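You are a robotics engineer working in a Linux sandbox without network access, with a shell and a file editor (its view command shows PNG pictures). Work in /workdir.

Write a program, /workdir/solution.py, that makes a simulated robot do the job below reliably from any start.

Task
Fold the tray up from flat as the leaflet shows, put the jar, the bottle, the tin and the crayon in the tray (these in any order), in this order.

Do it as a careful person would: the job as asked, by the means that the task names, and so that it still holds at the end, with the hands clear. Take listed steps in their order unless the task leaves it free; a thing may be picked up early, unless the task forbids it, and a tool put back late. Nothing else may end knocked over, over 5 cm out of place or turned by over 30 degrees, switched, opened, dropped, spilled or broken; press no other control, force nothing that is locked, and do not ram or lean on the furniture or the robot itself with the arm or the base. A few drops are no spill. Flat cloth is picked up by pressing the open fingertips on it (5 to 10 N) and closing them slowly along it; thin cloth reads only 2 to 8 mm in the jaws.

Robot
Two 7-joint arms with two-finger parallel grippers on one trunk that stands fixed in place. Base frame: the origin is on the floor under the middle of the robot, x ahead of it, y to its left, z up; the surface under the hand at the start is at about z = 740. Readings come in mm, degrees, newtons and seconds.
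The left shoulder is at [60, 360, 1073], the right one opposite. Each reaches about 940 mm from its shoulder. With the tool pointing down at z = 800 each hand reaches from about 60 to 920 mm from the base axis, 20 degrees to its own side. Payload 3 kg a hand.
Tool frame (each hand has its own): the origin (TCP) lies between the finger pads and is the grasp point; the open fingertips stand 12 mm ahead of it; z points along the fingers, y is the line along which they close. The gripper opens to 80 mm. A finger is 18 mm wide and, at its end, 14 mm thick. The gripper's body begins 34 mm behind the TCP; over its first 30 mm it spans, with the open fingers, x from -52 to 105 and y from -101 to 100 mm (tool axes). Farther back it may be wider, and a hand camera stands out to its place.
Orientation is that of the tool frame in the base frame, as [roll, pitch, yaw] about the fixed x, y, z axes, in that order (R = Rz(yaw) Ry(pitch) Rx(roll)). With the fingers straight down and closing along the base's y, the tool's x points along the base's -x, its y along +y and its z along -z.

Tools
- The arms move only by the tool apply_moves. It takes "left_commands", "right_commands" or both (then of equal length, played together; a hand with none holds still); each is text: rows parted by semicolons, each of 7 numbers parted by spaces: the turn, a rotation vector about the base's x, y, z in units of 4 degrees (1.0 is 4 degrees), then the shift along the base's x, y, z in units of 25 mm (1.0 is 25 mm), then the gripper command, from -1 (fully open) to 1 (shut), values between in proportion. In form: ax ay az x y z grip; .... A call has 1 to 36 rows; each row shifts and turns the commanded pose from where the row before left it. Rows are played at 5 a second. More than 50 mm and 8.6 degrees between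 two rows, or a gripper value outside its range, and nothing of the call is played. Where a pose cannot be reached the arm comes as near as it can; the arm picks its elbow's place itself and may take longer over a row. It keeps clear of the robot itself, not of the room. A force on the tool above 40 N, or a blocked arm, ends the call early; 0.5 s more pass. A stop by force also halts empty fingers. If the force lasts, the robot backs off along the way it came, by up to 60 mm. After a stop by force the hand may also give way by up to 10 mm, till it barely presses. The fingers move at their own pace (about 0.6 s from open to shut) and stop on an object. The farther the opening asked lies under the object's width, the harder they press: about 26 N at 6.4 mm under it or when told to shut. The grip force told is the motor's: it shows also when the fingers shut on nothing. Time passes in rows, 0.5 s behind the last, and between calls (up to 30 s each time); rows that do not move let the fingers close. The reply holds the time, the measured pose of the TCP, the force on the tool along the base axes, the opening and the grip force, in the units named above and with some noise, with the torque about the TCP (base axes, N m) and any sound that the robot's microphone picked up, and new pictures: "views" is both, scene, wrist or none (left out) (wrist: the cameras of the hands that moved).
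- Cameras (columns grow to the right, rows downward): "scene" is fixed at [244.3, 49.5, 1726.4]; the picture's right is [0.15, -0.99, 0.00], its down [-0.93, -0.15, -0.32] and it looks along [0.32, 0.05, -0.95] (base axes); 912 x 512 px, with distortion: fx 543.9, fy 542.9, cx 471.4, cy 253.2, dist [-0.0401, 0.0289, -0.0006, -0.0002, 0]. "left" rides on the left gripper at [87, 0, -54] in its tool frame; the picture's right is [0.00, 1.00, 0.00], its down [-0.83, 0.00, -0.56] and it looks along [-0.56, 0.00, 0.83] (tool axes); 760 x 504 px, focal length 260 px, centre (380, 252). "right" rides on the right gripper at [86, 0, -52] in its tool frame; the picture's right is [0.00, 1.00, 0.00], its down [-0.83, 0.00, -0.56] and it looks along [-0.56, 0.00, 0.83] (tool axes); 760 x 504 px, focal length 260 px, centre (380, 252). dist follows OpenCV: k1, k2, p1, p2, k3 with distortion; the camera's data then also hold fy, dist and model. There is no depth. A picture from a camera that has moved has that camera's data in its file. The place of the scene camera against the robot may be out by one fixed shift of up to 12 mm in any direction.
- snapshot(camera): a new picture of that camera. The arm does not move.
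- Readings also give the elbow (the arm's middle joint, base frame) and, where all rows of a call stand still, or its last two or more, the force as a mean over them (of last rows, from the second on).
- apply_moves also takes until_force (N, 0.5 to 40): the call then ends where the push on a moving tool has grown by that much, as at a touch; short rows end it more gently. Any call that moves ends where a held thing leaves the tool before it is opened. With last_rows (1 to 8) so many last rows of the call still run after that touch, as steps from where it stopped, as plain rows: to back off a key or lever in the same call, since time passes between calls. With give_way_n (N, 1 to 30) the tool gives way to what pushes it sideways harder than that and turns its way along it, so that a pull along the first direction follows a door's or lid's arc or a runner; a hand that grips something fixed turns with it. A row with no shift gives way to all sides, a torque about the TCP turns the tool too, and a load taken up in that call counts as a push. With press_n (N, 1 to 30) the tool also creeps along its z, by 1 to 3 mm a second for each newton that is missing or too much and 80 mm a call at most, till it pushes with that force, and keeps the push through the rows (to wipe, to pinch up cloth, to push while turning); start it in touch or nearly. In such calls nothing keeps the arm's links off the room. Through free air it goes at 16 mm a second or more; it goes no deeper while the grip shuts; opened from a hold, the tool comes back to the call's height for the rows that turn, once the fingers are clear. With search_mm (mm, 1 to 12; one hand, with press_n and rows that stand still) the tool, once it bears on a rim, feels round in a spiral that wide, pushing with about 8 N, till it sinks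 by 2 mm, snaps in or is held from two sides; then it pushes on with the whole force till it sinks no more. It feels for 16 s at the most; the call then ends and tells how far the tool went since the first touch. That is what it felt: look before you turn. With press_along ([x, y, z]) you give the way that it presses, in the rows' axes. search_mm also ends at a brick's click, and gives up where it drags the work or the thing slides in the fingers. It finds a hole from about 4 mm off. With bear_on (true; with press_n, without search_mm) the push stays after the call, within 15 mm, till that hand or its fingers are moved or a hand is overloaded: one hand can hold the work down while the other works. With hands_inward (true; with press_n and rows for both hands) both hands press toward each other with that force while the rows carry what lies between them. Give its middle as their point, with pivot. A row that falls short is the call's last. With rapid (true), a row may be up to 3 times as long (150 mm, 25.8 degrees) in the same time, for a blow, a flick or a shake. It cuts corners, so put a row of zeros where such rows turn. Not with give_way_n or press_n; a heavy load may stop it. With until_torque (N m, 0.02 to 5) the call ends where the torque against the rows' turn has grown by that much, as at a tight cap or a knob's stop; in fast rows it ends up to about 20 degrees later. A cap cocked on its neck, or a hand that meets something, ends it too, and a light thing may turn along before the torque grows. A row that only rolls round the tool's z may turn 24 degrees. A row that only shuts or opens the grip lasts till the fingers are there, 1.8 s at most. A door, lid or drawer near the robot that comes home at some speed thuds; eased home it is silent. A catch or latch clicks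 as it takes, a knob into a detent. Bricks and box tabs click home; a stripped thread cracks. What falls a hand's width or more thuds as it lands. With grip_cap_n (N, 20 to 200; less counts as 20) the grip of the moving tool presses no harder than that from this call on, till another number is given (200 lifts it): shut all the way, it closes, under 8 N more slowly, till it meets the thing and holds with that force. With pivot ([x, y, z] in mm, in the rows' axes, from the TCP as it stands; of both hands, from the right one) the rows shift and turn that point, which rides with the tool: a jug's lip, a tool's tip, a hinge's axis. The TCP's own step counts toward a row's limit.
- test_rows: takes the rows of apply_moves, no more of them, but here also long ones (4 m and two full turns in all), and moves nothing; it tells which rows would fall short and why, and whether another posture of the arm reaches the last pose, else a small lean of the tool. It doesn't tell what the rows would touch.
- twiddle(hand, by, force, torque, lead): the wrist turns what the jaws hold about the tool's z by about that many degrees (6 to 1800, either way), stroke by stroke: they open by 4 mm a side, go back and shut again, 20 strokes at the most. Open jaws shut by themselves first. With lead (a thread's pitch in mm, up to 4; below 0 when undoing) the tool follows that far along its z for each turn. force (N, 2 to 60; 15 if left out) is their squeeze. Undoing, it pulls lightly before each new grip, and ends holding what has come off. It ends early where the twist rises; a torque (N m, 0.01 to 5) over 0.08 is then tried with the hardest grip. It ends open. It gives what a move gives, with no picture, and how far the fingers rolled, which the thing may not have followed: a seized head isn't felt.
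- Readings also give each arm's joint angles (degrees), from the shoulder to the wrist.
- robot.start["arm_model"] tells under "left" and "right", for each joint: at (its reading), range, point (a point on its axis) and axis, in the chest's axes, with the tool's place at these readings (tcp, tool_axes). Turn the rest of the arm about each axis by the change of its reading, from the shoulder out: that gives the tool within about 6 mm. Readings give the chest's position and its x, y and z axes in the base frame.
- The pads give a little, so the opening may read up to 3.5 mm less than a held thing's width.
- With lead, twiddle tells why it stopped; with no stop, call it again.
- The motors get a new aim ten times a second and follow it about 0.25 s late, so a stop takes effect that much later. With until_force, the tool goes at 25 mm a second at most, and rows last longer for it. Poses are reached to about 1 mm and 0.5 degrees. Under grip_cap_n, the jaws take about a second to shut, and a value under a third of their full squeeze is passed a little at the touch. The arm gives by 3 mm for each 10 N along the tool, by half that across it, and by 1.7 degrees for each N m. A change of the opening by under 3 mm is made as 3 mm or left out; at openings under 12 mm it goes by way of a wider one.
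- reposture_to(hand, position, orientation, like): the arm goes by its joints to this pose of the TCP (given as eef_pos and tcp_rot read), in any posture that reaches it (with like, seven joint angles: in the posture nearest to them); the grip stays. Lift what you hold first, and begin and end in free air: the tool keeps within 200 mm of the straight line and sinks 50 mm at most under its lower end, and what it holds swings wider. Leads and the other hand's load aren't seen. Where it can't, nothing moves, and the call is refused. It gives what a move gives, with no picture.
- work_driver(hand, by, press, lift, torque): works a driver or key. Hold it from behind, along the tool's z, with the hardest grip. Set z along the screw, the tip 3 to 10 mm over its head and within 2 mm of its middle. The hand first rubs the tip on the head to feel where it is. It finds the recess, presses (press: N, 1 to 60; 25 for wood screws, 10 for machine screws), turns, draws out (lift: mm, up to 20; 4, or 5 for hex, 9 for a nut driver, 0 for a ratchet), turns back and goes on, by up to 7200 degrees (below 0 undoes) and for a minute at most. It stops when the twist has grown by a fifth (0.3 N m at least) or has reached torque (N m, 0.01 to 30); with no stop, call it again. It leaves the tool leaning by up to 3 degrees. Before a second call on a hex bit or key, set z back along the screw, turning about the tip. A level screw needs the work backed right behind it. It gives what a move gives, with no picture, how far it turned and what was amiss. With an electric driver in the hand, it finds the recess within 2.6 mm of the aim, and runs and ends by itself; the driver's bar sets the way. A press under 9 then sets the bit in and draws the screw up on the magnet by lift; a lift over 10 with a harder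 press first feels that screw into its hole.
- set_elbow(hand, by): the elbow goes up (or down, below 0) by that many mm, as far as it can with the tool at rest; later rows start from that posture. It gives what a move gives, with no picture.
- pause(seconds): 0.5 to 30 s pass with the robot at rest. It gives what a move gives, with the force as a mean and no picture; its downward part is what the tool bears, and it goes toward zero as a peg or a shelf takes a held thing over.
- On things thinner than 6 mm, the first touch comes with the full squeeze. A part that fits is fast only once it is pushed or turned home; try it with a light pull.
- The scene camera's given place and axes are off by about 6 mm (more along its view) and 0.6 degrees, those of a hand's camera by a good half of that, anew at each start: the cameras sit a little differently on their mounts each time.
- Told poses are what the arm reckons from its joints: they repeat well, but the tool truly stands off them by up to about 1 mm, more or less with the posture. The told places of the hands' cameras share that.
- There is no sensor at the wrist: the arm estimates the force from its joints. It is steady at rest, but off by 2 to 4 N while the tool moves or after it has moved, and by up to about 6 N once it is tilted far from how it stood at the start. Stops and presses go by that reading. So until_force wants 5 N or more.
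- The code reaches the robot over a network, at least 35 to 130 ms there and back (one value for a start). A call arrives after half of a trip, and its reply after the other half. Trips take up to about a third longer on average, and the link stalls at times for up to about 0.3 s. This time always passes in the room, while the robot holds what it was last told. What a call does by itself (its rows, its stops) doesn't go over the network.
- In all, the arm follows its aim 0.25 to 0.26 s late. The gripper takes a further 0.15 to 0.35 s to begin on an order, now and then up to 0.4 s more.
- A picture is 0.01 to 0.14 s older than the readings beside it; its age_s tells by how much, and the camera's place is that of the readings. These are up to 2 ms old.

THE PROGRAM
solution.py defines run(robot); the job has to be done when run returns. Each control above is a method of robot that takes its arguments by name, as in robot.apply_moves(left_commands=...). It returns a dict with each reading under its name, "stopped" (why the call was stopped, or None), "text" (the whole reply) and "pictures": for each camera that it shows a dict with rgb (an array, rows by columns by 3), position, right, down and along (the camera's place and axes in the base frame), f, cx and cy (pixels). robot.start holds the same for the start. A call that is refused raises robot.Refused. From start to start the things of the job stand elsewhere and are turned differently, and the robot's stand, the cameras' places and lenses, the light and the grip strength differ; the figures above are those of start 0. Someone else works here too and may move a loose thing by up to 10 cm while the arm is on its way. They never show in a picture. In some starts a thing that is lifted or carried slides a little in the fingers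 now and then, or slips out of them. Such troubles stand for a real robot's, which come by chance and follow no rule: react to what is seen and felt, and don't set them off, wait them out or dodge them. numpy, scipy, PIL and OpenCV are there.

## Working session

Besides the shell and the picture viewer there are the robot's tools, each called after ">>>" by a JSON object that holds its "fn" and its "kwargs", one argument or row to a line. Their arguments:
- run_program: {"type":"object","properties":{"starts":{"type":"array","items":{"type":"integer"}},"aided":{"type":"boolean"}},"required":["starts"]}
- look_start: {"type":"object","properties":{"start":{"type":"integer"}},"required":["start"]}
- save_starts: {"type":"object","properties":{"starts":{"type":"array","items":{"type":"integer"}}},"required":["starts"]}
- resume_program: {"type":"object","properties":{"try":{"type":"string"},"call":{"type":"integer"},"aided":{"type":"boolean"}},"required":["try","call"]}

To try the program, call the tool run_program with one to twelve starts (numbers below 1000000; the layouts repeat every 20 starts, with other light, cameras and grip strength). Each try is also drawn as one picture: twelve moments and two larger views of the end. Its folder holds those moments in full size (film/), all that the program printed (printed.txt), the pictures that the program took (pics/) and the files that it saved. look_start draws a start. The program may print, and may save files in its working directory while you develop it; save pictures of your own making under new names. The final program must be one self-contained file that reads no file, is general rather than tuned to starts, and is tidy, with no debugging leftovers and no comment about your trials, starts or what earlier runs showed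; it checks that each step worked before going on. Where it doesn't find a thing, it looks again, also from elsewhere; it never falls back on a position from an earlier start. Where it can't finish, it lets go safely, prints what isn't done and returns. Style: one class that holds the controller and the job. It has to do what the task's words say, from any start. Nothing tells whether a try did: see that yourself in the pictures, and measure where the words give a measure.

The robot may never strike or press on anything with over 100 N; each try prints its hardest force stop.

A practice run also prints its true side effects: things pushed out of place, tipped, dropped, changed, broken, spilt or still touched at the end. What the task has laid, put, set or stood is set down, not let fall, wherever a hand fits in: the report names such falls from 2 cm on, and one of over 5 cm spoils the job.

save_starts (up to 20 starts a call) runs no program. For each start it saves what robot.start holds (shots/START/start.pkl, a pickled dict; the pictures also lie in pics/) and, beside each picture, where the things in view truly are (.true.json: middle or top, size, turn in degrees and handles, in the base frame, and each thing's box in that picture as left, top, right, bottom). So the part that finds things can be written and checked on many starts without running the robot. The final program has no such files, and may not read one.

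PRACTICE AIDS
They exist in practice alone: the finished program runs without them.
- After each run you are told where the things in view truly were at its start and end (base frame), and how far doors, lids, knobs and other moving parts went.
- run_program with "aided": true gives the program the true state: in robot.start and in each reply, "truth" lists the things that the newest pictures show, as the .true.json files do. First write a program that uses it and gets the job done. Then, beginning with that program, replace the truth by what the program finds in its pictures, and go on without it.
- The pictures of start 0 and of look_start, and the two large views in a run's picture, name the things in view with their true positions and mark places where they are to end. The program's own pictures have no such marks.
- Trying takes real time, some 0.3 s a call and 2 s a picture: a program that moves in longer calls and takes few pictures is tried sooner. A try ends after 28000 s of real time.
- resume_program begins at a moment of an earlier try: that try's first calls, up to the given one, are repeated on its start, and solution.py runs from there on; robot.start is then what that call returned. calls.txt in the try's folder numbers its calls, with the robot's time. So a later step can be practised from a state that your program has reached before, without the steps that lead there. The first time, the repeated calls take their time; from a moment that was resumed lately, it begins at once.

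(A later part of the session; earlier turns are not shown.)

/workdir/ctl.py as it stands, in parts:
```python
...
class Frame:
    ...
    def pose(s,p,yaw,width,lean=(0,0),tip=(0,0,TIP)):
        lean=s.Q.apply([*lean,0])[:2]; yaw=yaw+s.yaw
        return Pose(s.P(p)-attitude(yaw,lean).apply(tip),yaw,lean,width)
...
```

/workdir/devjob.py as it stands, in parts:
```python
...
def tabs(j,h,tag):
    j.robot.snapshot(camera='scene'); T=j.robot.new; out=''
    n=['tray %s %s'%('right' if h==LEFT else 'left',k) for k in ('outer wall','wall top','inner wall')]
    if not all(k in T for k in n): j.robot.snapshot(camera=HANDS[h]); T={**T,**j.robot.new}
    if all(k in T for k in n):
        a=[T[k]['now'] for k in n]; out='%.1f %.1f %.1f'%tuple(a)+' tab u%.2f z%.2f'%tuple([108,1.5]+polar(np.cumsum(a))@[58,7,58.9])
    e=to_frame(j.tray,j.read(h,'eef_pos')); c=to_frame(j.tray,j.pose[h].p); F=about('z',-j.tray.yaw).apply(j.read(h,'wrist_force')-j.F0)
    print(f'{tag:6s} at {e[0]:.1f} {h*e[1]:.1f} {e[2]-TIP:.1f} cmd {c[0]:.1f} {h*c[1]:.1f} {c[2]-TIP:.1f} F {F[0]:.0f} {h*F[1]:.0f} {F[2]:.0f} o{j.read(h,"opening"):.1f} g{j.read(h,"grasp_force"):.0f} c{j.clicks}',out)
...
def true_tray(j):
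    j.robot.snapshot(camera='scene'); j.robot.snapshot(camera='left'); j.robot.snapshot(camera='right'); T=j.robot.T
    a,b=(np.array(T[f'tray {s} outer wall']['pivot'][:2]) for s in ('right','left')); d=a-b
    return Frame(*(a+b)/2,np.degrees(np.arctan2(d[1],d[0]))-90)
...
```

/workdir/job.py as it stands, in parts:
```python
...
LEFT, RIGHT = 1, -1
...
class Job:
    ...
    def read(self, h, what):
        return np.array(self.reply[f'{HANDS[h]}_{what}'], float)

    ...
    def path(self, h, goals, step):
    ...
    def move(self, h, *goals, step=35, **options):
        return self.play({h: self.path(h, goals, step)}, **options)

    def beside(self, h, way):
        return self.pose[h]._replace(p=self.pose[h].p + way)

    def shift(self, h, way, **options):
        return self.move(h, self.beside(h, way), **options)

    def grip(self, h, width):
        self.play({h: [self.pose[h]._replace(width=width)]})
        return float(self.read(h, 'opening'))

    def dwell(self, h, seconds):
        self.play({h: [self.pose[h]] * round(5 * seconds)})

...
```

```bash
cd /workdir && sed -n 790,1095p job.py; cat devjob.py
```

```text
            if 340 < distance < 745 and not self.in_the_way(name, p, p[2] + tall):
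                spots.append((np.linalg.norm(p - self.pose[h].p) + 8 * crowding, p))
        yaws = self.board.yaw + np.array([90 * (grasp.span > THINGS[name].span), -45, 45, -90]) * -h
        return product([p for _, p in sorted(spots, key=itemgetter(0))], yaws)

    def spots_in_tray(self, name, grasp):
        """The thing's own spot in the tray, then the others by their distance from it."""
        v, u, yaw = THINGS[name].spot
        spots = [(v, u), *product(range(-42, 43, 6), range(-72, 73, 6))]
        spots.sort(key=lambda spot: np.hypot(spot[0] - v, spot[1] - u))
        return product(to_base(self.tray, [(*spot, CARD) for spot in spots]),
                       self.tray.yaw - grasp.hand * np.array([yaw, 90 - yaw]))

    def is_aside(self, name):
        lie = self.lies.get(name)
        return lie and not self.in_the_way(name, lie[:3], 2 * lie.z - self.floor_under(lie[:3]))

    def move_aside(self, name):
        if name in self.lies:
            grasp = self.pick_up(name)
            self.put_down(name, grasp, self.spots_aside(name, grasp))
        self.find_thing(name)

    def clear_the_way(self):
        self.stand_by(*HANDS)
        self.spot_things([self.picture(h) for h in HANDS])
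        for name in THINGS:
            self.attempt(f'keeping the {name} out of the way', self.is_aside, self.move_aside, name, tries=6)

    def is_packed(self, name):
        """Whether the thing shows in the tray, about where it was left."""
        self.packed.discard(name)
        view = self.find_tray(self.near)
        if name in self.lies and self.over_tray(self.lies[name][:3]):
            lie = self.match(name, [view], np.array(self.lies[name]), 60)
            if lie and self.over_tray(lie[:3]):
                self.lies[name] = lie
                self.packed.add(name)
        return name in self.packed

    def pack(self, name):
        """A thing that can only be taken at a slant or too wide is first set where it can be taken better."""
        grasp = self.pick_up(name)
        spots = self.spots_aside if grasp.slant or grasp.span > THINGS[name].span else self.spots_in_tray
        self.put_down(name, grasp, spots(name, grasp))

    # ---------------------------------------------------------------- moving the card

    def on_board(self, v, turn=0):
        return Frame(*to_base(self.board, (v, 0, 0))[:2], self.board.yaw + turn)

    def off_place(self, goal, u):
        """How far the tray's point (0, u) lies behind its place at the goal, and how far to the left."""
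        return to_frame(goal, to_base(self.tray, (0, u, 0)))[:2] - (0, u)

    def lies_at(self, goal):
        return all((abs(self.off_place(goal, u)) < (10, 20)).all() for u in (-230, 230))

    def is_at(self, goal):
        self.find_tray(self.near)
        return self.lies_at(goal)

    def overhangs(self, goal):
        """Whether the front wall stands out over the board's edge where a finger is to go under it."""
        self.find_tray(self.near)
        v, u = self.off_place(goal, -92 * self.near)
        return -9 < v < 4 and abs(u) < 20 and abs(self.tray.yaw - goal.yaw) < 6

    def drag(self, goal):
        """Slide the flat blank with the edges of both finger pads."""
        h = self.near

        def at(frame, z):
            return placed(frame, (30, 0, z), -180 * h, OPEN, (-32, 0), (-8.5, 0, 11.8))

        self.hover(h, at(self.tray, 100))
        self.move(h, at(self.tray, 100), at(self.tray, 8))
        self.shift(h, [0, 0, -10], step=2, until_force=8)
        self.shift(h, [0, 0, -2.5], step=1.3)
        way = 1.35 * (at(goal, 0).p - at(self.tray, 0).p)  # the card lags behind the pads
        self.move(h, at(goal, 0)._replace(p=self.pose[h].p + way), step=3)
        self.shift(h, [0, 0, 15])
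        self.tray = goal

    def carry_tray(self, goal):
        """Take the tray by its front wall, lift it a little and bring it to the goal."""
        h, start = self.near, self.tray

        def at(frame, z, width):
            return placed(frame, (-67, 0, z), -90 * h, width, tip=(0, 0, 0))

        self.hover(h, at(start, 130, 50), 80)
        self.move(h, at(start, 47, 50))
        if not 0.5 < self.grip(h, 0) < 6:
            raise RuntimeError('the wall is not in the fingers')
        yaws = np.linspace(start.yaw, goal.yaw, int(abs(goal.yaw - start.yaw) / 6) + 2)
        try:
            self.shift(h, [0, 0, 10])
            self.move(h, *[at(goal._replace(yaw=yaw), 55, 0) for yaw in yaws], step=15)
            self.shift(h, [0, 0, -10], step=4)
        finally:
            yaw = self.pose[h].yaw + 90 * h
            self.tray = Frame(*self.pose[h].p[:2] + 67 * polar(yaw), yaw)
        self.grip(h, 50)

    # ---------------------------------------------------------------- folding

    def wall_is_up(self):
        return self.wall_angle(self.find_tray(self.near), -1) > 81

    def fold_wall(self):
        """One hand holds the floor down. A finger of the other lifts the front wall and bends it far over."""
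        h, holder, tray = -self.near, self.near, self.tray

        def on_floor(z):
            return placed(tray, (20, -52 * h, z), 180 * h, OPEN)

        def on_wall(angle, inset, deep):
            edge = [-66, 1.5] + (60 - inset) * polar(180 - angle) + 1.5 * polar(270 - angle)
            v, z = edge - deep * polar(180 - max(angle, 55))
            return placed(tray, (v, 92 * h, z), -180 * h, 0, (-35, 0), (8.7, 0, TIP))

        start = on_wall(0, -10, 6)
        self.hover(holder, on_floor(130), 160)
        self.hover(h, start)
        self.move(holder, on_floor(9))
        self.bear_down(holder, 28, (2, 0))
        self.move(h, start._replace(p=start.p + [0, 0, 20]), start)
        self.move(h, on_wall(0, 6, 6), step=4)
        self.move(h, *[on_wall(a, np.interp(a, [0, 50], [6, 1]), np.interp(a, [0, 20, 60, 140], [6, 10, 8, 12]))
                       for a in np.linspace(0, 151, 25)[1:]])
        self.robot.pause(seconds=10)  # the crease takes its set
        self.move(h, *[on_wall(a, 2, 10) for a in np.linspace(151, 60, 8)[1:]])
        self.play({h: self.path(h, [self.beside(h, [-20, 0, 60])], 35),
                   holder: self.path(holder, [on_floor(12), on_floor(130)], 35)})

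    def hold_tray(self, h):
        """Rest the gripper's body on the tops of both long walls."""
        self.hover(h, placed(self.tray, (0, 70 * h, 130), -90 * h, 0), 160)
        self.move(h, placed(self.tray, (0, 70 * h, 24), -90 * h, 0))
        self.bear_down(h, 14)

    def ears_are_in(self, h):
        view = self.find_tray(h, 80 * h)
        return all(65 < self.ear_angle(view, h, side) < 100 for side in (-1, 1))

    def fold_ears(self, h):
        def at(side, angle, z=28, gap=0):
            behind = polar(angle - 90)
            offset = 1.5 + gap + abs(behind) @ (10, 26 if angle < 90 else 17)
            u, inward = 42 * polar(angle) + offset * behind
            return placed(self.tray, (side * (66 + 0.18 * z - inward), h * (105 + u), z), -90 * h, 0)

        self.hold_tray(-h)
        self.hover(h, at(-1, 0, 130, 8), 130)
        for side in (-1, 1):
            self.move(h, at(side, 0, 80, 8), at(side, 0, 28, 8))
            self.move(h, *[at(side, a) for a in np.linspace(0, 145, 16)])
            self.robot.pause(seconds=7)
            self.move(h, *[at(side, a) for a in np.linspace(145, 70, 8)[1:]], at(side, 70, 80))
        self.shift(-h, [0, 0, 12], step=4)

    def end_is_shut(self, h):
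        if self.ends[h] == 'rolled' and self.clicks >= 2:
            self.ends[h] = 'shut'
        view = self.find_tray(h, 80 * h)
        for angle in range(0, 41, 8):
            flap = about('x', angle).apply((FLAP - HINGE).reshape(-1, 3)).reshape(FLAP.shape) + HINGE
            if self.fit_outline([view], flap * [h, h, 1], PALE, self.tray)[1] > 0.8:
                self.ends[h] = 'flat'
        return self.ends[h] == 'shut'

    def roll_end(self, h):
        """Lift the flap by the corner that stands out over the board's edge, and roll it over the ears."""
        if not self.lies_at(self.on_board(TURN_V)):
            self.carry_tray(self.on_board(TURN_V))
            return
        corner = min(-53, -BOARD_V - TURN_V - 22 - self.off_place(self.on_board(TURN_V), 230 * h)[0])

        def finger(u, z, v=corner, yaw=90, lean=35, width=0):
            tip = 8.7 * polar(yaw)[1], -h * (14 + width / 2) * polar(yaw)[0], TIP
            return placed(self.tray, (v, h * u, z), yaw * h, width, (0, lean * h), tip)

        def rising(angle):
            def blend(start, end, *values):
                return np.interp(angle, (start, end), values)

            u, z = [108, 1.5] + blend(0, 30, 115, 112) * polar(angle)
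            return finger(u, z, blend(20, 75, corner, 0), blend(25, 85, 90, 0), blend(25, 60, 35, 25),
                          blend(70, 92, 0, 41))

        def on_panel(angle, radius):
            return [109, 59.5] + 7 * polar(90 + angle / 2) + radius * polar(90 + angle) + 1.5 * polar(angle)

        def tipping(angle):
            return finger(*on_panel(angle, np.interp(angle, [10, 65], [48, 42])), 0, 0, 25, 41)

        def astride(angle):
            lean = np.interp(angle, [100, 150], [25, 6])
            u, z = on_panel(angle, np.interp(angle, [65, 105, 140], [28, 29, 41]))
            outer = np.interp(angle, [84, 104], [117, 110.5])  # that finger passes the roll before it closes in
            width = (outer - u) / polar(lean)[0]
            return placed(self.tray, (0, h * u, z), 0, width, (0, lean * h), (0, -h * width / 2, TIP))

        def gathering(u, z, width=OPEN):
            return placed(self.tray, (0, h * u, z), 0, width, (0, 45 * h), (0, h * width / 2, TIP))

        self.hold_tray(-h)
        if self.ends[h] == 'flat':
            self.hover(h, finger(243, 120))
            self.move(h, finger(243, 15), finger(243, -5))
            self.move(h, finger(224, -5), step=4)
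            self.move(h, *map(rising, np.linspace(0, 92, 19)[1:]))
            self.ends[h], self.clicks = 'rolled', 0
            self.move(h, *map(tipping, range(15, 66, 10)), *map(astride, range(72, 137, 8)))
        else:  # it has sprung open again
            self.hover(h, gathering(245, 120))
            self.move(h, gathering(245, 32))
            self.move(h, gathering(150, 32), gathering(110.5, 40, 50), *map(astride, range(104, 137, 8)), step=8)
        self.latch(h)

    def latch(self, h):
        """Pinch the inner wall against the outer one, and press the roll down till both tabs click."""
        def at(u, z, width):
            return placed(self.tray, (0, h * (110.5 + u) / 2, z), 0, width)

        self.move(h, at(72, 22, 38.5), at(77, 18, 33.5), step=4)
        self.shift(-h, [0, 0, 12], step=4)
        self.move(h, at(84, 18, 26.5), at(91, 19, 19.5), at(98, 19.5, 12.5), at(99, 19.5, 12.5))
        for ease in (0.6, 0.4, 0.8) * 4:
            pinched = self.grip(h, 0)
            if pinched > 11:  # the tabs stub on the floor
                self.grip(h, 24)
                continue
            self.grip(h, pinched + ease)  # loose enough to let the inner wall slide, yet over its slots
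            self.dwell(h, 1.6)
            if self.read(h, 'opening') < pinched + 1.1 and self.read(h, 'grasp_force') < 12:
                if self.press_home(h):
                    break
                self.move(h, at(99, 19.5, pinched + ease))
        self.move(h, at(99, 19.5, 30), at(99, 80, 40), step=10)

    def press_home(self, h):
        """Bear on the roll with the gripper's body. Tells whether both tabs have clicked."""
        zero, eased = self.read(h, 'wrist_force'), self.pose[h].width
        self.shift(h, [0, 0, -6], step=1.5)
        for force in (20, 22, 24, 26):
            self.press(h, zero, force)
            self.dwell(h, 2)
            if self.clicks >= 2:
                self.move(h, self.beside(h, [0, 0, -1.2])._replace(width=16))
                self.press(h, zero, 28)
                self.dwell(h, 1)
                return True
            self.grip(h, 0)  # this draws tabs that stub on the floor along it into their slots
            self.move(h, self.beside(h, [0, 0, -1.2])._replace(width=eased))
        return False

    def fold(self):
        self.clear_the_way()
        self.attempt('drawing the blank to the edge', self.overhangs, self.drag, self.on_board(-62), tries=5)
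        self.attempt('folding the first long wall', self.wall_is_up, self.fold_wall)
        self.clear_the_way()
        self.attempt('turning the blank round', self.is_at, self.carry_tray, self.on_board(TURN_V, 180 * self.near),
                     tries=5)
        self.tray = self.tray._replace(yaw=self.tray.yaw - 180 * self.near)
        self.attempt('folding the second long wall', self.wall_is_up, self.fold_wall)
        for h, side in HANDS.items():
            self.attempt(f'folding the {side} ears', self.ears_are_in, self.fold_ears, h)
        self.clear_the_way()
        for h, side in HANDS.items():
            self.attempt(f'closing the {side} end', self.end_is_shut, self.roll_end, h, tries=6)
        self.attempt('setting the tray back on the board', self.is_at, self.carry_tray, self.on_board(PACK_V))

    # ---------------------------------------------------------------- the job

    def attempt(self, step, done, act, *arguments, tries=3):
        """Look, and act till the look shows that the step is done."""
        for left in range(tries, -1, -1):
            try:
                if done(*arguments):
                    return
                if left:
                    act(*arguments)
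            except RuntimeError as trouble:
                print(f'While {step}: {trouble}')
                self.let_go()
        raise RuntimeError(f'{step} did not succeed')

    def run(self):
        try:
            self.attempt('finding the tray', lambda: self.gain, self.survey)
            self.fold()
            for name in 2 * list(THINGS):  # the second round sees that all are still there
                self.attempt(f'putting the {name} in the tray', self.is_packed, self.pack, name, tries=7)
            self.stand_by(*HANDS)
            print('The tray is folded and holds all four things.')
        except RuntimeError as trouble:
            self.let_go()
            undone = ['folding the tray'] * (set(self.ends.values()) != {'shut'})
            undone += [f'putting the {name} in the tray' for name in THINGS if name not in self.packed]
            print(f'Stopped, as {trouble}. Not done: {", ".join(undone) or "parking the hands"}.')


def run(robot):
    Job(robot).run()
"""Dev wrapper: prints what the program finds beside the truth (aided) and saves its views."""
import pickle, job
from job import *
np.set_printoptions(precision=1,suppress=True,linewidth=200)
SH={'tray front wall':'F','tray back wall':'B','tray left front ear':'LF','tray left back ear':'LB','tray right front ear':'RF','tray right back ear':'RB','tray left outer wall':'Lo','tray left wall top':'Lt','tray left inner wall':'Li','tray right outer wall':'Ro','tray right wall top':'Rt','tray right inner wall':'Ri'}
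class Spy:
    def __init__(s,r): s.r=r; s.n=0; s.T={}; s.t=0; s.new={}
    def __getattr__(s,k):
        a=getattr(s.r,k)
        if not callable(a) or k=='Refused': return a
        def f(*x,**kw):
            try: L=a(*x,**kw)
            except s.r.Refused as e: print('   REFUSED',k,str(e)[:150]); raise
            s.n+=1; s.t=L.get('time_s',s.t)
            if L.get('truth'): s.new={t['name']:t for t in L['truth']}; s.T.update(s.new)
            return L
        return f
class Dev(Job):
    verbose=True
    def __init__(s,robot): super().__init__(Spy(robot)); s.log=[]; s.file=open('log.txt','w'); job.print=lambda *a:(print(f'#{s.robot.n}',*a),s.say('!!',f'#{s.robot.n}',*a))
    def say(s,*a):
        print(*a,file=s.file,flush=True)
    def state(s): return {k:getattr(s,k) for k in ('pose','mount','gain','board','tray','near','ends','clicks','lies','packed')}
    def attempt(s,step,*a,**k):
        n=s.robot.n; s.log.append(('state',step,n,pickle.loads(pickle.dumps(s.state()))))
        if not step.startswith('keeping'): s.say(f'#{n} t{s.robot.t:.0f} {step}')
        return super().attempt(step,*a,**k)
    def picture(s,h):
        v=super().picture(h); s.log.append(('view',s.robot.n,v._replace(rgb=np.uint8(v.rgb)),s.tray,dict(s.ends),dict(s.robot.T))); return v
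    def fit_outline(s,*a,**k):
        f,q=super().fit_outline(*a,**k); s.q=[*getattr(s,'q',[0])[-1:],q]; return f,q
    def find_tray(s,h,u=0):
        n=len(s.log)
        try: v=super().find_tray(h,u)
        finally:
            T=s.robot.T; b=to_frame(s.board,[*s.tray[:2],0]); out=f'  tray v{b[0]:.0f} u{b[1]:.0f} y{s.tray.yaw-s.board.yaw:.1f} q{max(s.q):.2f}'+' RETRY'*(len(s.log)-n-1)
            e=[np.array(T[n]['pivot'][:2]) for n in ('tray left outer wall','tray right outer wall') if n in s.robot.new]
            if len(e)==2:
                d=e[0]-e[1]; c=T['tray']['centre']; out+=' err %.0f %.0f %.1f '%(s.tray.x-c[0],s.tray.y-c[1],(s.tray.yaw-np.degrees(np.arctan2(d[1],d[0])))%180-90)
            out+=' '.join(f"{SH[n]}={T[n]['now']:.0f}" for n in SH if n in T and abs(T[n]['now'])>0.9)
            if out!=getattr(s,'was',0): s.say(out)
            s.was=out
        return v
    def wall_angle(s,*a): r=super().wall_angle(*a); s.say('   wall',r); return r
    def ear_angle(s,*a): r=super().ear_angle(*a); s.say('   ear',r); return r
    def find_thing(s,name):
        h=super().find_thing(name); l=s.lies[name]; T=s.robot.T.get(name); b=to_frame(s.board,l[:3])
        s.say(f'  {name} v{b[0]:.0f} u{b[1]:.0f} z{b[2]:.0f} h{l.heading:.0f} t{l.tilt:.0f} q{s.note[0][0]:.2f}','err',np.array(l[:3])-T['centre'] if T else ''); return h
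    def choose_grasp(s,h,name):
        g=super().choose_grasp(h,name); s.say(f'   grasp yaw{g.pose.yaw:.0f} lean{g.pose.lean} slant{g.slant} span{g.span}'); return g
    def touch_down(s,h,d):
        r=super().touch_down(h,d); s.say(f'   down left{r:.1f} o{s.read(h,"opening"):.1f}'); return r
    def press_home(s,h):
        o=s.read(h,"opening"); r=super().press_home(h); s.say(f'   press o{o:.1f} clicks',s.clicks); return r
    def candidates(s,*a):
        s.note=sorted(super().candidates(*a))[::-1]; return s.note
    def run(s):
        try: super().run()
        finally: print(f'#{s.robot.n} t{s.robot.t:.0f} end'); pickle.dump(s.log,open('log.pkl','wb'))

def restore(j,run,n):
    import glob
    L=pickle.load(open(f'/workdir/runs/{run}/log.pkl','rb'))
    j.__dict__.update([l for l in L if l[0]=='state' and l[2]==n][0][3]); j.robot.n=n
def tabs(j,h,tag):
    j.robot.snapshot(camera='scene'); T=j.robot.new; out=''
    n=['tray %s %s'%('right' if h==LEFT else 'left',k) for k in ('outer wall','wall top','inner wall')]
    if not all(k in T for k in n): j.robot.snapshot(camera=HANDS[h]); T={**T,**j.robot.new}
    if all(k in T for k in n):
        a=[T[k]['now'] for k in n]; out='%.1f %.1f %.1f'%tuple(a)+' tab u%.2f z%.2f'%tuple([108,1.5]+polar(np.cumsum(a))@[58,7,58.9])
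    e=to_frame(j.tray,j.read(h,'eef_pos')); c=to_frame(j.tray,j.pose[h].p); F=about('z',-j.tray.yaw).apply(j.read(h,'wrist_force')-j.F0)
    print(f'{tag:6s} at {e[0]:.1f} {h*e[1]:.1f} {e[2]-TIP:.1f} cmd {c[0]:.1f} {h*c[1]:.1f} {c[2]-TIP:.1f} F {F[0]:.0f} {h*F[1]:.0f} {F[2]:.0f} o{j.read(h,"opening"):.1f} g{j.read(h,"grasp_force"):.0f} c{j.clicks}',out)
def refit(j,path,h=LEFT):
    import json
    d=json.load(open(path+'.json')); d['rgb']=cv2.imread(path+'.png')[...,::-1]
    v=j.view_of(h,d); outline=np.vstack([ENDS[j.ends[LEFT]], opposite(ENDS[j.ends[RIGHT]])])
    g=j.search_outline([v],outline,PALE,j.tray,28,8); j.tray,q=j.fit_outline([v],outline,PALE,g); print('refit',np.array(j.tray),q)
def flap(j,h,tag):
    j.robot.snapshot(camera='scene'); T=j.robot.new
    n=['tray %s %s'%('right' if h==LEFT else 'left',k) for k in ('outer wall','wall top','inner wall')]
    if not all(k in T for k in n): j.robot.snapshot(camera=HANDS[h]); T={**T,**j.robot.new}
    out=' '.join('%.0f'%T[k]['now'] if k in T else '?' for k in n)
    if n[0] in T: p=to_frame(j.tray,T[n[0]]['pivot']); out+=' piv %.1f %.1f %.1f'%(p[0],h*p[1],p[2])
    R=Rotation.from_euler('xyz',j.read(h,'tcp_rot'),degrees=True); w=j.read(h,'opening')/2
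    tips=sorted([to_frame(j.tray,j.read(h,'eef_pos')+R.apply([0,s*w,TIP]))*[1,h,1] for s in (-1,1)],key=lambda p:p[1])
    F=about('z',-j.tray.yaw).apply(j.read(h,'wrist_force')-j.F0)
    print(f'{tag:6s} in {tips[0][1]:.0f},{tips[0][2]:.0f} out {tips[1][1]:.0f},{tips[1][2]:.0f} F {F[0]:.0f} {h*F[1]:.0f} {F[2]:.0f} |',out)
def rel(j,h,name,tag):
    j.robot.snapshot(camera=HANDS[h]); T=j.robot.new.get(name)
    R=Rotation.from_euler('xyz',j.read(h,'tcp_rot'),degrees=True)
    d=R.inv().apply(np.array(T['centre'])-j.read(h,'eef_pos')) if T else None
    print(f'{tag:8s} tcp z{j.read(h,"eef_pos")[2]:.1f} o{j.read(h,"opening"):.1f} g{j.read(h,"grasp_force"):.0f} F',j.read(h,'wrist_force'),'rel',d,'z',T and T['centre'][2]); return T
def true_tray(j):
    j.robot.snapshot(camera='scene'); j.robot.snapshot(camera='left'); j.robot.snapshot(camera='right'); T=j.robot.T
    a,b=(np.array(T[f'tray {s} outer wall']['pivot'][:2]) for s in ('right','left')); d=a-b
    return Frame(*(a+b)/2,np.degrees(np.arctan2(d[1],d[0]))-90)
def walls(j): return ' '.join(f"{SH[n]}={j.robot.T[n]['now']:.1f}" for n in SH if n in j.robot.T and SH[n] in ('F','B','RF','RB'))
```

```bash
cd /workdir && cat > solution.py <<'EOF'
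import sys; sys.path.insert(0,'/workdir')
from devjob import *
class D(Dev):
    def press(s,h,z,f,*a):
        tabs(s,h,'pre'); super().press(h,z,f,*a); tabs(s,h,f'p{f}')
    def press_home(self, h):
        zero, eased = self.read(h, 'wrist_force'), self.pose[h].width
        self.shift(h, [0, 0, -6], step=1.5)
        for force in (20, 22, 24, 26):
            self.press(h, zero, force)
            self.dwell(h, 2)
            tabs(self,h,'dwelt')
            if self.clicks >= 2:
                self.move(h, self.beside(h, [0, 0, -1.2])._replace(width=16))
                self.press(h, zero, 28)
                self.dwell(h, 1)
                return True
            self.grip(h, 0)
            tabs(self,h,'shut')
            self.dwell(h, 1)
            tabs(self,h,'shut+')
            self.grip(h, eased)
            tabs(self,h,'eased')
            self.shift(h, [0,0,-1.2])
        return False
def run(robot):
    j=D(robot); h=LEFT; j.tray=true_tray(j); j.F0=j.read(h,'wrist_force')
    p=j.grip(h,0); j.grip(h,p+1.3); j.dwell(h,1.6); print(j.press_home(h)); tabs(j,h,'end')
EOF
ls runs | tail -8; cat runs/063*/printed.txt; echo; cat runs/064*/printed.txt
```

```text
061_start60
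061_start62
061_start65
061_start67
061_start70
062_start65
063_start65
064_start65
start  at -1.2 104.2 19.6 cmd -1.4 104.2 19.3 F -1 0 -0 o10.8 g2 c0 89.9 66.4 111.4 tab u99.33 z3.46
p20    at -1.1 104.5 16.2 cmd -3.3 104.8 7.6 F -0 0 18 o11.0 g2 c0 89.8 70.4 107.6 tab u99.36 z3.01
shut   at -1.2 104.9 16.2 cmd -3.3 104.8 7.6 F -1 1 18 o10.1 g16 c0 89.9 71.9 108.3 tab u101.55 z2.79
eased  at -1.2 105.3 16.4 cmd -3.3 104.8 7.6 F -1 1 0 o10.3 g0 c0 89.8 71.6 107.4 tab u100.33 z2.85
p24    at -1.0 105.1 14.3 cmd -3.9 105.2 2.4 F -1 2 24 o11.3 g2 c2 89.6 90.2 90.2 tab u101.40 z0.62
end    at -0.6 104.4 14.0 cmd -3.9 105.2 1.2 F -3 0 28 o16.3 g0 c2 90.0 90.7 89.8 tab u101.51 z0.52

pre    at -1.1 104.3 16.5 cmd -1.4 104.2 13.3 F 1 2 7 o11.3 g2 c0 89.8 69.5 108.0 tab u98.88 z3.14
p20    at -1.0 104.3 16.2 cmd -2.3 105.4 8.3 F -1 1 18 o11.3 g2 c0 89.7 70.5 107.0 tab u98.84 z3.04
pre    at -1.0 104.5 16.2 cmd -2.3 105.4 7.1 F -2 1 21 o11.0 g1 c0 89.8 70.4 107.7 tab u99.46 z3.01
p22    at -1.0 104.5 16.2 cmd -3.3 105.9 6.9 F 1 1 20 o11.0 g1 c0 89.8 70.4 107.7 tab u99.46 z3.01
pre    at -1.0 104.6 16.2 cmd -3.3 105.9 5.7 F -0 1 22 o10.8 g1 c0 89.8 70.4 107.9 tab u99.66 z3.00
p24    at -1.0 104.6 16.2 cmd -3.3 105.9 5.7 F -0 1 22 o10.8 g1 c0 89.8 70.4 107.9 tab u99.66 z3.00
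pre    at -0.9 104.6 16.2 cmd -3.3 105.9 4.5 F -2 1 27 o10.8 g1 c0 89.8 70.4 107.9 tab u99.66 z3.00
p26    at -0.9 104.6 16.2 cmd -4.0 106.1 4.6 F 1 2 26 o10.8 g1 c0 89.8 70.4 107.9 tab u99.66 z3.00
False
end    at -0.8 104.7 16.2 cmd -4.0 106.1 3.4 F 0 2 28 o10.6 g0 c0 89.8 70.3 108.2 tab u99.87 z3.01
```

>>> {"fn": "resume_program", "kwargs": {
  "try": "061_start65",
  "call": 277,
  "aided": true
}}

```text
start 65: the program ran to its end; ended at 561 s after 32 calls; force stops 0; side effects: touch up right roll is still touched; picture: runs/065_start65/film.png
truly, at the start (base frame, mm): tray middle [695.0, 131.0, 759.0], turned -92.0 degrees; jar middle [855.0, 385.0, 784.0], turned 117.0 degrees; tray inside top [699.0, 131.0, 761.0], turned -92.0 degrees; bottle middle [810.0, -141.0, 784.0], turned -49.0 degrees; tin middle [575.0, 374.0, 770.0], turned -93.0 degrees; crayon middle [542.0, -140.0, 767.0], turned -59.0 degrees; tray left front ear middle [606.0, 269.0, 759.0], turned to 0.0 degrees (shut 90.0, open 0.0); tray left wall top middle [702.0, 301.0, 759.0], turned to 0.0 degrees (shut 90.0, open 0.0); tray right front ear middle [595.0, 0.0, 759.0], turned to 0.0 degrees (shut 90.0, open 0.0); tray left outer wall middle [700.0, 268.0, 759.0], turned to 0.0 degrees (shut 90.0, open 0.0); tray left inner wall middle [703.0, 332.0, 759.0], turned to 0.0 degrees (shut 90.0, open 0.0); tray right inner wall middle [687.0, -71.0, 759.0], turned to 0.0 degrees (shut 90.0, open 0.0); tray front wall middle [599.0, 135.0, 759.0], turned to 0.0 degrees (shut 90.0, open 0.0); tray right wall top middle [688.0, -39.0, 759.0], turned to 0.0 degrees (shut 90.0, open 0.0); tray right outer wall middle [689.0, -6.0, 759.0], turned to 0.0 degrees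 (shut 90.0, open 0.0); tray left back ear middle [794.0, 262.0, 759.0], turned to 0.0 degrees (shut 90.0, open 0.0)
truly, at the end (base frame, mm): tray middle [581.0, 136.0, 762.0], turned 88.0 degrees; jar middle [855.0, 385.0, 784.0], turned 117.0 degrees; tray inside top [577.0, 137.0, 764.0], turned 88.0 degrees; bottle middle [810.0, -141.0, 784.0], turned -49.0 degrees; tin middle [457.0, 431.0, 752.0], turned -96.0 degrees; crayon middle [432.0, -148.0, 749.0], turned 177.0 degrees; tray right inner wall middle [584.0, 239.0, 789.0], turned to 89.1 degrees (shut 90.0, open 0.0); tray right outer wall middle [584.0, 246.0, 789.0], turned to 89.5 degrees (shut 90.0, open 0.0); tray right wall top middle [584.0, 243.0, 817.0], turned to 91.4 degrees (shut 90.0, open 0.0); tray right back ear middle [546.0, 243.0, 788.0], turned to 89.6 degrees (shut 90.0, open 0.0); tray left back ear middle [540.0, 31.0, 794.0], turned to 85.1 degrees (shut 90.0, open 0.0); tray left front ear middle [616.0, 30.0, 794.0], turned to 86.8 degrees (shut 90.0, open 0.0); tray left outer wall middle [577.0, -1.0, 766.0], turned to 0.0 degrees (shut 90.0, open 0.0); tray back wall middle [513.0, 139.0, 791.0], turned to 87.8 degrees (shut 90.0, open 0.0); tray left wall top middle [576.0, -33.0, 766.0], turned to 0.0 degrees (shut 90.0, open 0.0); tray front wall middle [649.0, 135.0, 791.0], turned to 87.8 degrees (shut 90.0, open 0.0)
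truly, parts that move: tray left front ear turns from 90 (shut) to 0 (open) degrees: 0 at the start, 0 to 87 on the way, 86.8 at the end; tray left wall top turns from 90 (shut) to 0 (open) degrees: 0 at the start, 0 to 0 on the way, 0 at the end; tray right front ear turns from 90 (shut) to 0 (open) degrees: 0 at the start, 0 to 0 on the way, 0 at the end; tray left outer wall turns from 90 (shut) to 0 (open) degrees: 0 at the start, 0 to 0 on the way, 0 at the end; tray left inner wall turns from 90 (shut) to 0 (open) degrees: 0 at the start, 0 to 0 on the way, 0 at the end; tray right inner wall turns from 90 (shut) to 0 (open) degrees: 0 at the start, 0 to 111.4 on the way, 89.1 at the end; tray front wall turns from 90 (shut) to 0 (open) degrees: 0 at the start, 0 to 87.8 on the way, 87.8 at the end; tray right wall top turns from 90 (shut) to 0 (open) degrees: 0 at the start, 0 to 91.4 on the way, 91.4 at the end
pre    at -1.3 104.2 16.4 cmd -1.4 104.2 13.3 F -2 2 7 o10.3 g2 c0 89.9 69.6 109.0 tab u100.00 z3.07
p20    at -1.2 104.2 16.2 cmd -3.7 105.6 7.2 F 0 1 20 o10.3 g2 c0 89.8 70.3 108.2 tab u99.87 z3.01
dwelt  at -1.2 104.2 16.2 cmd -3.7 105.6 7.2 F 0 1 20 o10.3 g2 c0 89.8 70.3 108.2 tab u99.87 z3.01
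shut   at -1.2 105.1 16.2 cmd -3.7 105.6 7.2 F -2 3 22 o9.1 g16 c0 89.9 72.1 108.0 tab u101.44 z2.76
shut+  at -1.2 105.0 16.1 cmd -3.7 105.6 7.2 F 0 3 18 o9.1 g17 c0 89.9 72.5 107.6 tab u101.43 z2.72
eased  at -1.3 104.8 16.3 cmd -3.7 105.6 7.2 F -0 3 1 o10.3 g0 c0 89.8 72.4 106.5 tab u100.20 z2.75
pre    at -1.1 105.3 15.1 cmd -3.7 105.6 6.0 F -0 2 22 o10.8 g0 c2 89.6 81.8 97.4 tab u100.25 z1.66
p22    at -1.1 105.3 15.1 cmd -3.7 105.6 6.0 F -0 2 22 o10.8 g0 c2 89.6 81.9 97.4 tab u100.35 z1.64
dwelt  at -1.1 105.3 15.1 cmd -3.7 105.6 6.0 F 0 2 21 o10.6 g0 c2 89.6 81.9 97.3 tab u100.25 z1.65
pre    at -1.3 105.0 14.1 cmd -3.7 105.6 4.8 F -0 1 22 o15.6 g0 c2 89.6 89.1 91.4 tab u101.51 z0.76
p28    at -1.1 106.3 14.0 cmd -5.2 107.5 1.4 F 0 0 27 o15.6 g0 c2 89.5 91.3 89.1 tab u101.40 z0.50
True
end    at -1.1 106.4 14.0 cmd -5.2 107.5 1.4 F 0 1 27 o15.6 g0 c2 89.5 91.4 89.1 tab u101.51 z0.49
```

```bash
cd /workdir && python - <<'EOF'
s=open('job.py').read()
old="""            self.grip(h, 0)  # this draws tabs that stub on the floor along it into their slots
            self.move(h, self.beside(h, [0, 0, -1.2])._replace(width=eased))
"""
new="""            self.grip(h, 0)  # this draws tabs that stub on the floor along it into their slots
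            self.dwell(h, 1)
            self.grip(h, eased)
            self.shift(h, [0, 0, -1.2])
"""
assert old in s
open('job.py','w').write(s.replace(old,new))
EOF
cat > solution.py <<'EOF'
import sys; sys.path.insert(0,'/workdir')
from devjob import *
class D(Dev):
    def press(s,h,z,f,*a):
        tabs(s,h,'pre'); super().press(h,z,f,*a); tabs(s,h,f'p{f}')
def run(robot):
    j=D(robot); h=LEFT; j.tray=true_tray(j); j.F0=j.read(h,'wrist_force')
    p=j.grip(h,0); j.grip(h,p+1.6); j.dwell(h,1.6); print(j.press_home(h)); tabs(j,h,'end')
EOF
```

```text
(no output)
```

>>> {"fn": "resume_program", "kwargs": {
  "try": "061_start65",
  "call": 277,
  "aided": true
}}

```text
start 65: the program ran to its end; ended at 561 s after 27 calls; force stops 0; side effects: touch up right roll is still touched; picture: runs/066_start65/film.png
truly, at the start (base frame, mm): tray middle [695.0, 131.0, 759.0], turned -92.0 degrees; jar middle [855.0, 385.0, 784.0], turned 117.0 degrees; tray inside top [699.0, 131.0, 761.0], turned -92.0 degrees; bottle middle [810.0, -141.0, 784.0], turned -49.0 degrees; tin middle [575.0, 374.0, 770.0], turned -93.0 degrees; crayon middle [542.0, -140.0, 767.0], turned -59.0 degrees; tray left front ear middle [606.0, 269.0, 759.0], turned to 0.0 degrees (shut 90.0, open 0.0); tray left wall top middle [702.0, 301.0, 759.0], turned to 0.0 degrees (shut 90.0, open 0.0); tray right front ear middle [595.0, 0.0, 759.0], turned to 0.0 degrees (shut 90.0, open 0.0); tray left outer wall middle [700.0, 268.0, 759.0], turned to 0.0 degrees (shut 90.0, open 0.0); tray left inner wall middle [703.0, 332.0, 759.0], turned to 0.0 degrees (shut 90.0, open 0.0); tray right inner wall middle [687.0, -71.0, 759.0], turned to 0.0 degrees (shut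 90.0, open 0.0); tray front wall middle [599.0, 135.0, 759.0], turned to 0.0 degrees (shut 90.0, open 0.0); tray right wall top middle [688.0, -39.0, 759.0], turned to 0.0 degrees (shut 90.0, open 0.0); tray right outer wall middle [689.0, -6.0, 759.0], turned to 0.0 degrees (shut 90.0, open 0.0); tray left back ear middle [794.0, 262.0, 759.0], turned to 0.0 degrees (shut 90.0, open 0.0)
truly, at the end (base frame, mm): tray middle [582.0, 136.0, 759.0], turned 88.0 degrees; jar middle [855.0, 385.0, 784.0], turned 117.0 degrees; tray inside top [578.0, 136.0, 761.0], turned 88.0 degrees; bottle middle [810.0, -141.0, 784.0], turned -49.0 degrees; tin middle [457.0, 431.0, 752.0], turned -96.0 degrees; crayon middle [432.0, -148.0, 749.0], turned 177.0 degrees; tray right inner wall middle [585.0, 238.0, 789.0], turned to 91.1 degrees (shut 90.0, open 0.0); tray right outer wall middle [585.0, 244.0, 789.0], turned to 90.4 degrees (shut 90.0, open 0.0); tray right wall top middle [585.0, 240.0, 817.0], turned to 89.3 degrees (shut 90.0, open 0.0); tray right back ear middle [547.0, 242.0, 788.0], turned to 90.0 degrees (shut 90.0, open 0.0); tray left back ear middle [541.0, 30.0, 788.0], turned to 85.1 degrees (shut 90.0, open 0.0); tray left front ear middle [617.0, 29.0, 788.0], turned to 86.8 degrees (shut 90.0, open 0.0); tray left outer wall middle [578.0, -1.0, 760.0], turned to 0.0 degrees (shut 90.0, open 0.0); tray back wall middle [515.0, 138.0, 789.0], turned to 87.9 degrees (shut 90.0, open 0.0); tray front wall middle [650.0, 134.0, 789.0], turned to 87.9 degrees (shut 90.0, open 0.0); tray left wall top middle [577.0, -34.0, 760.0], turned to 0.0 degrees (shut 90.0, open 0.0)
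truly, parts that move: tray left front ear turns from 90 (shut) to 0 (open) degrees: 0 at the start, 0 to 87 on the way, 86.8 at the end; tray left wall top turns from 90 (shut) to 0 (open) degrees: 0 at the start, 0 to 0 on the way, 0 at the end; tray right front ear turns from 90 (shut) to 0 (open) degrees: 0 at the start, 0 to 0 on the way, 0 at the end; tray left outer wall turns from 90 (shut) to 0 (open) degrees: 0 at the start, 0 to 0 on the way, 0 at the end; tray left inner wall turns from 90 (shut) to 0 (open) degrees: 0 at the start, 0 to 0 on the way, 0 at the end; tray right inner wall turns from 90 (shut) to 0 (open) degrees: 0 at the start, 0 to 111.4 on the way, 91.1 at the end; tray front wall turns from 90 (shut) to 0 (open) degrees: 0 at the start, 0 to 87.9 on the way, 87.9 at the end; tray right wall top turns from 90 (shut) to 0 (open) degrees: 0 at the start, 0 to 89.3 on the way, 89.3 at the end
pre    at -1.2 104.6 16.6 cmd -1.4 104.2 13.3 F -1 2 8 o10.8 g3 c0 89.8 69.3 108.8 tab u99.50 z3.14
p20    at -1.0 104.6 16.2 cmd -3.2 105.2 7.3 F -0 0 20 o10.8 g2 c0 89.8 70.4 107.7 tab u99.46 z3.01
pre    at -0.5 104.9 15.3 cmd -3.2 105.2 6.1 F -2 1 21 o11.0 g2 c2 89.9 80.1 99.1 tab u100.28 z1.82
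p22    at -0.5 104.9 15.3 cmd -3.2 105.2 6.1 F -2 1 21 o11.0 g2 c2 89.8 80.1 99.1 tab u100.28 z1.84
pre    at -0.7 104.0 14.4 cmd -3.2 105.2 4.9 F -1 -0 21 o16.1 g0 c2 90.3 88.4 92.0 tab u101.42 z0.76
p28    at -0.7 103.9 14.3 cmd -4.0 105.1 2.4 F -1 0 26 o16.1 g0 c2 90.4 89.3 91.2 tab u101.52 z0.64
True
end    at -0.7 103.9 14.3 cmd -4.0 105.1 2.4 F -1 0 26 o16.1 g0 c2 90.4 89.3 91.1 tab u101.42 z0.64
```

```bash
cd /workdir && cp job.py solution.py && cp job.py job_v4.py && awk 'length>120' solution.py; python -m pyflakes solution.py 2>&1 | head; python -c "import ast;ast.parse(open('solution.py').read())"; grep -n '#' solution.py | grep -v -- '-----'
```

```text
python3.13: No module named pyflakes
19:Pose = namedtuple('Pose', 'p yaw lean width')  # yaw 0: camera toward the robot; lean: wrist toward +x, +y
22:Lie = namedtuple('Lie', 'x y z heading tilt')  # a thing's middle and the way of its axis
23:Grasp = namedtuple('Grasp', 'hand pose slant span height load')  # height: TCP over the thing's foot
28:TIP = 12.6  # fingertips ahead of the TCP
29:TABLE, TOP = 740., 758.  # heights of the table and of the board on it
30:BOARD_V, BOARD_U = 170, 350  # half sizes of the board
31:TABLE_V, TABLE_U = (-425, 180), 400  # the table about the board's middle, as far back as the leaflet
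32:CARD, RIM = 3., 61.5  # thickness of the card, height of the tray
33:TURN_V, PACK_V = -140, -95  # where the tray's middle is on the board for folding and for packing
100:# Outlines, each edge with the card (or the board) on its left, and the colour mixes that show them.
108:ENDS = {'flat': np.vstack([FLAP, SLOTS, SLOTS]), 'rolled': SLOTS, 'shut': ROLL}  # a flat flap may curl up
115:# A thing's parts lie along its z. Each weighs the colours (blue, yellow, amber, dark, grey, wood) that it covers.
116:# span: what the fingers close on when it lies; hold: height of the fingertips over its foot. Both keep the pads off
117:# the jar's glass, whose facets can wedge in them. spot: its place (v, u) in the tray and the hand's yaw there.
135:# Points on the underside of the gripper's body and camera, in the tool's axes.
199:                if slip and before[LEFT if slip[2] == 'left' else RIGHT].width:  # open fingers only lost touch
588:        slender = shape.length > 3 * shape.width  # then it never stands, and its colour is at its ends
869:        way = 1.35 * (at(goal, 0).p - at(self.tray, 0).p)  # the card lags behind the pads
921:        self.robot.pause(seconds=10)  # the crease takes its set
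990:            outer = np.interp(angle, [84, 104], [117, 110.5])  # that finger passes the roll before it closes in
1005:        else:  # it has sprung open again
1021:            if pinched > 11:  # the tabs stub on the floor
1024:            self.grip(h, pinched + ease)  # loose enough to let the inner wall slide, yet over its slots
1044:            self.grip(h, 0)  # this draws tabs that stub on the floor along it into their slots
1085:            for name in 2 * list(THINGS):  # the second round sees that all are still there
```

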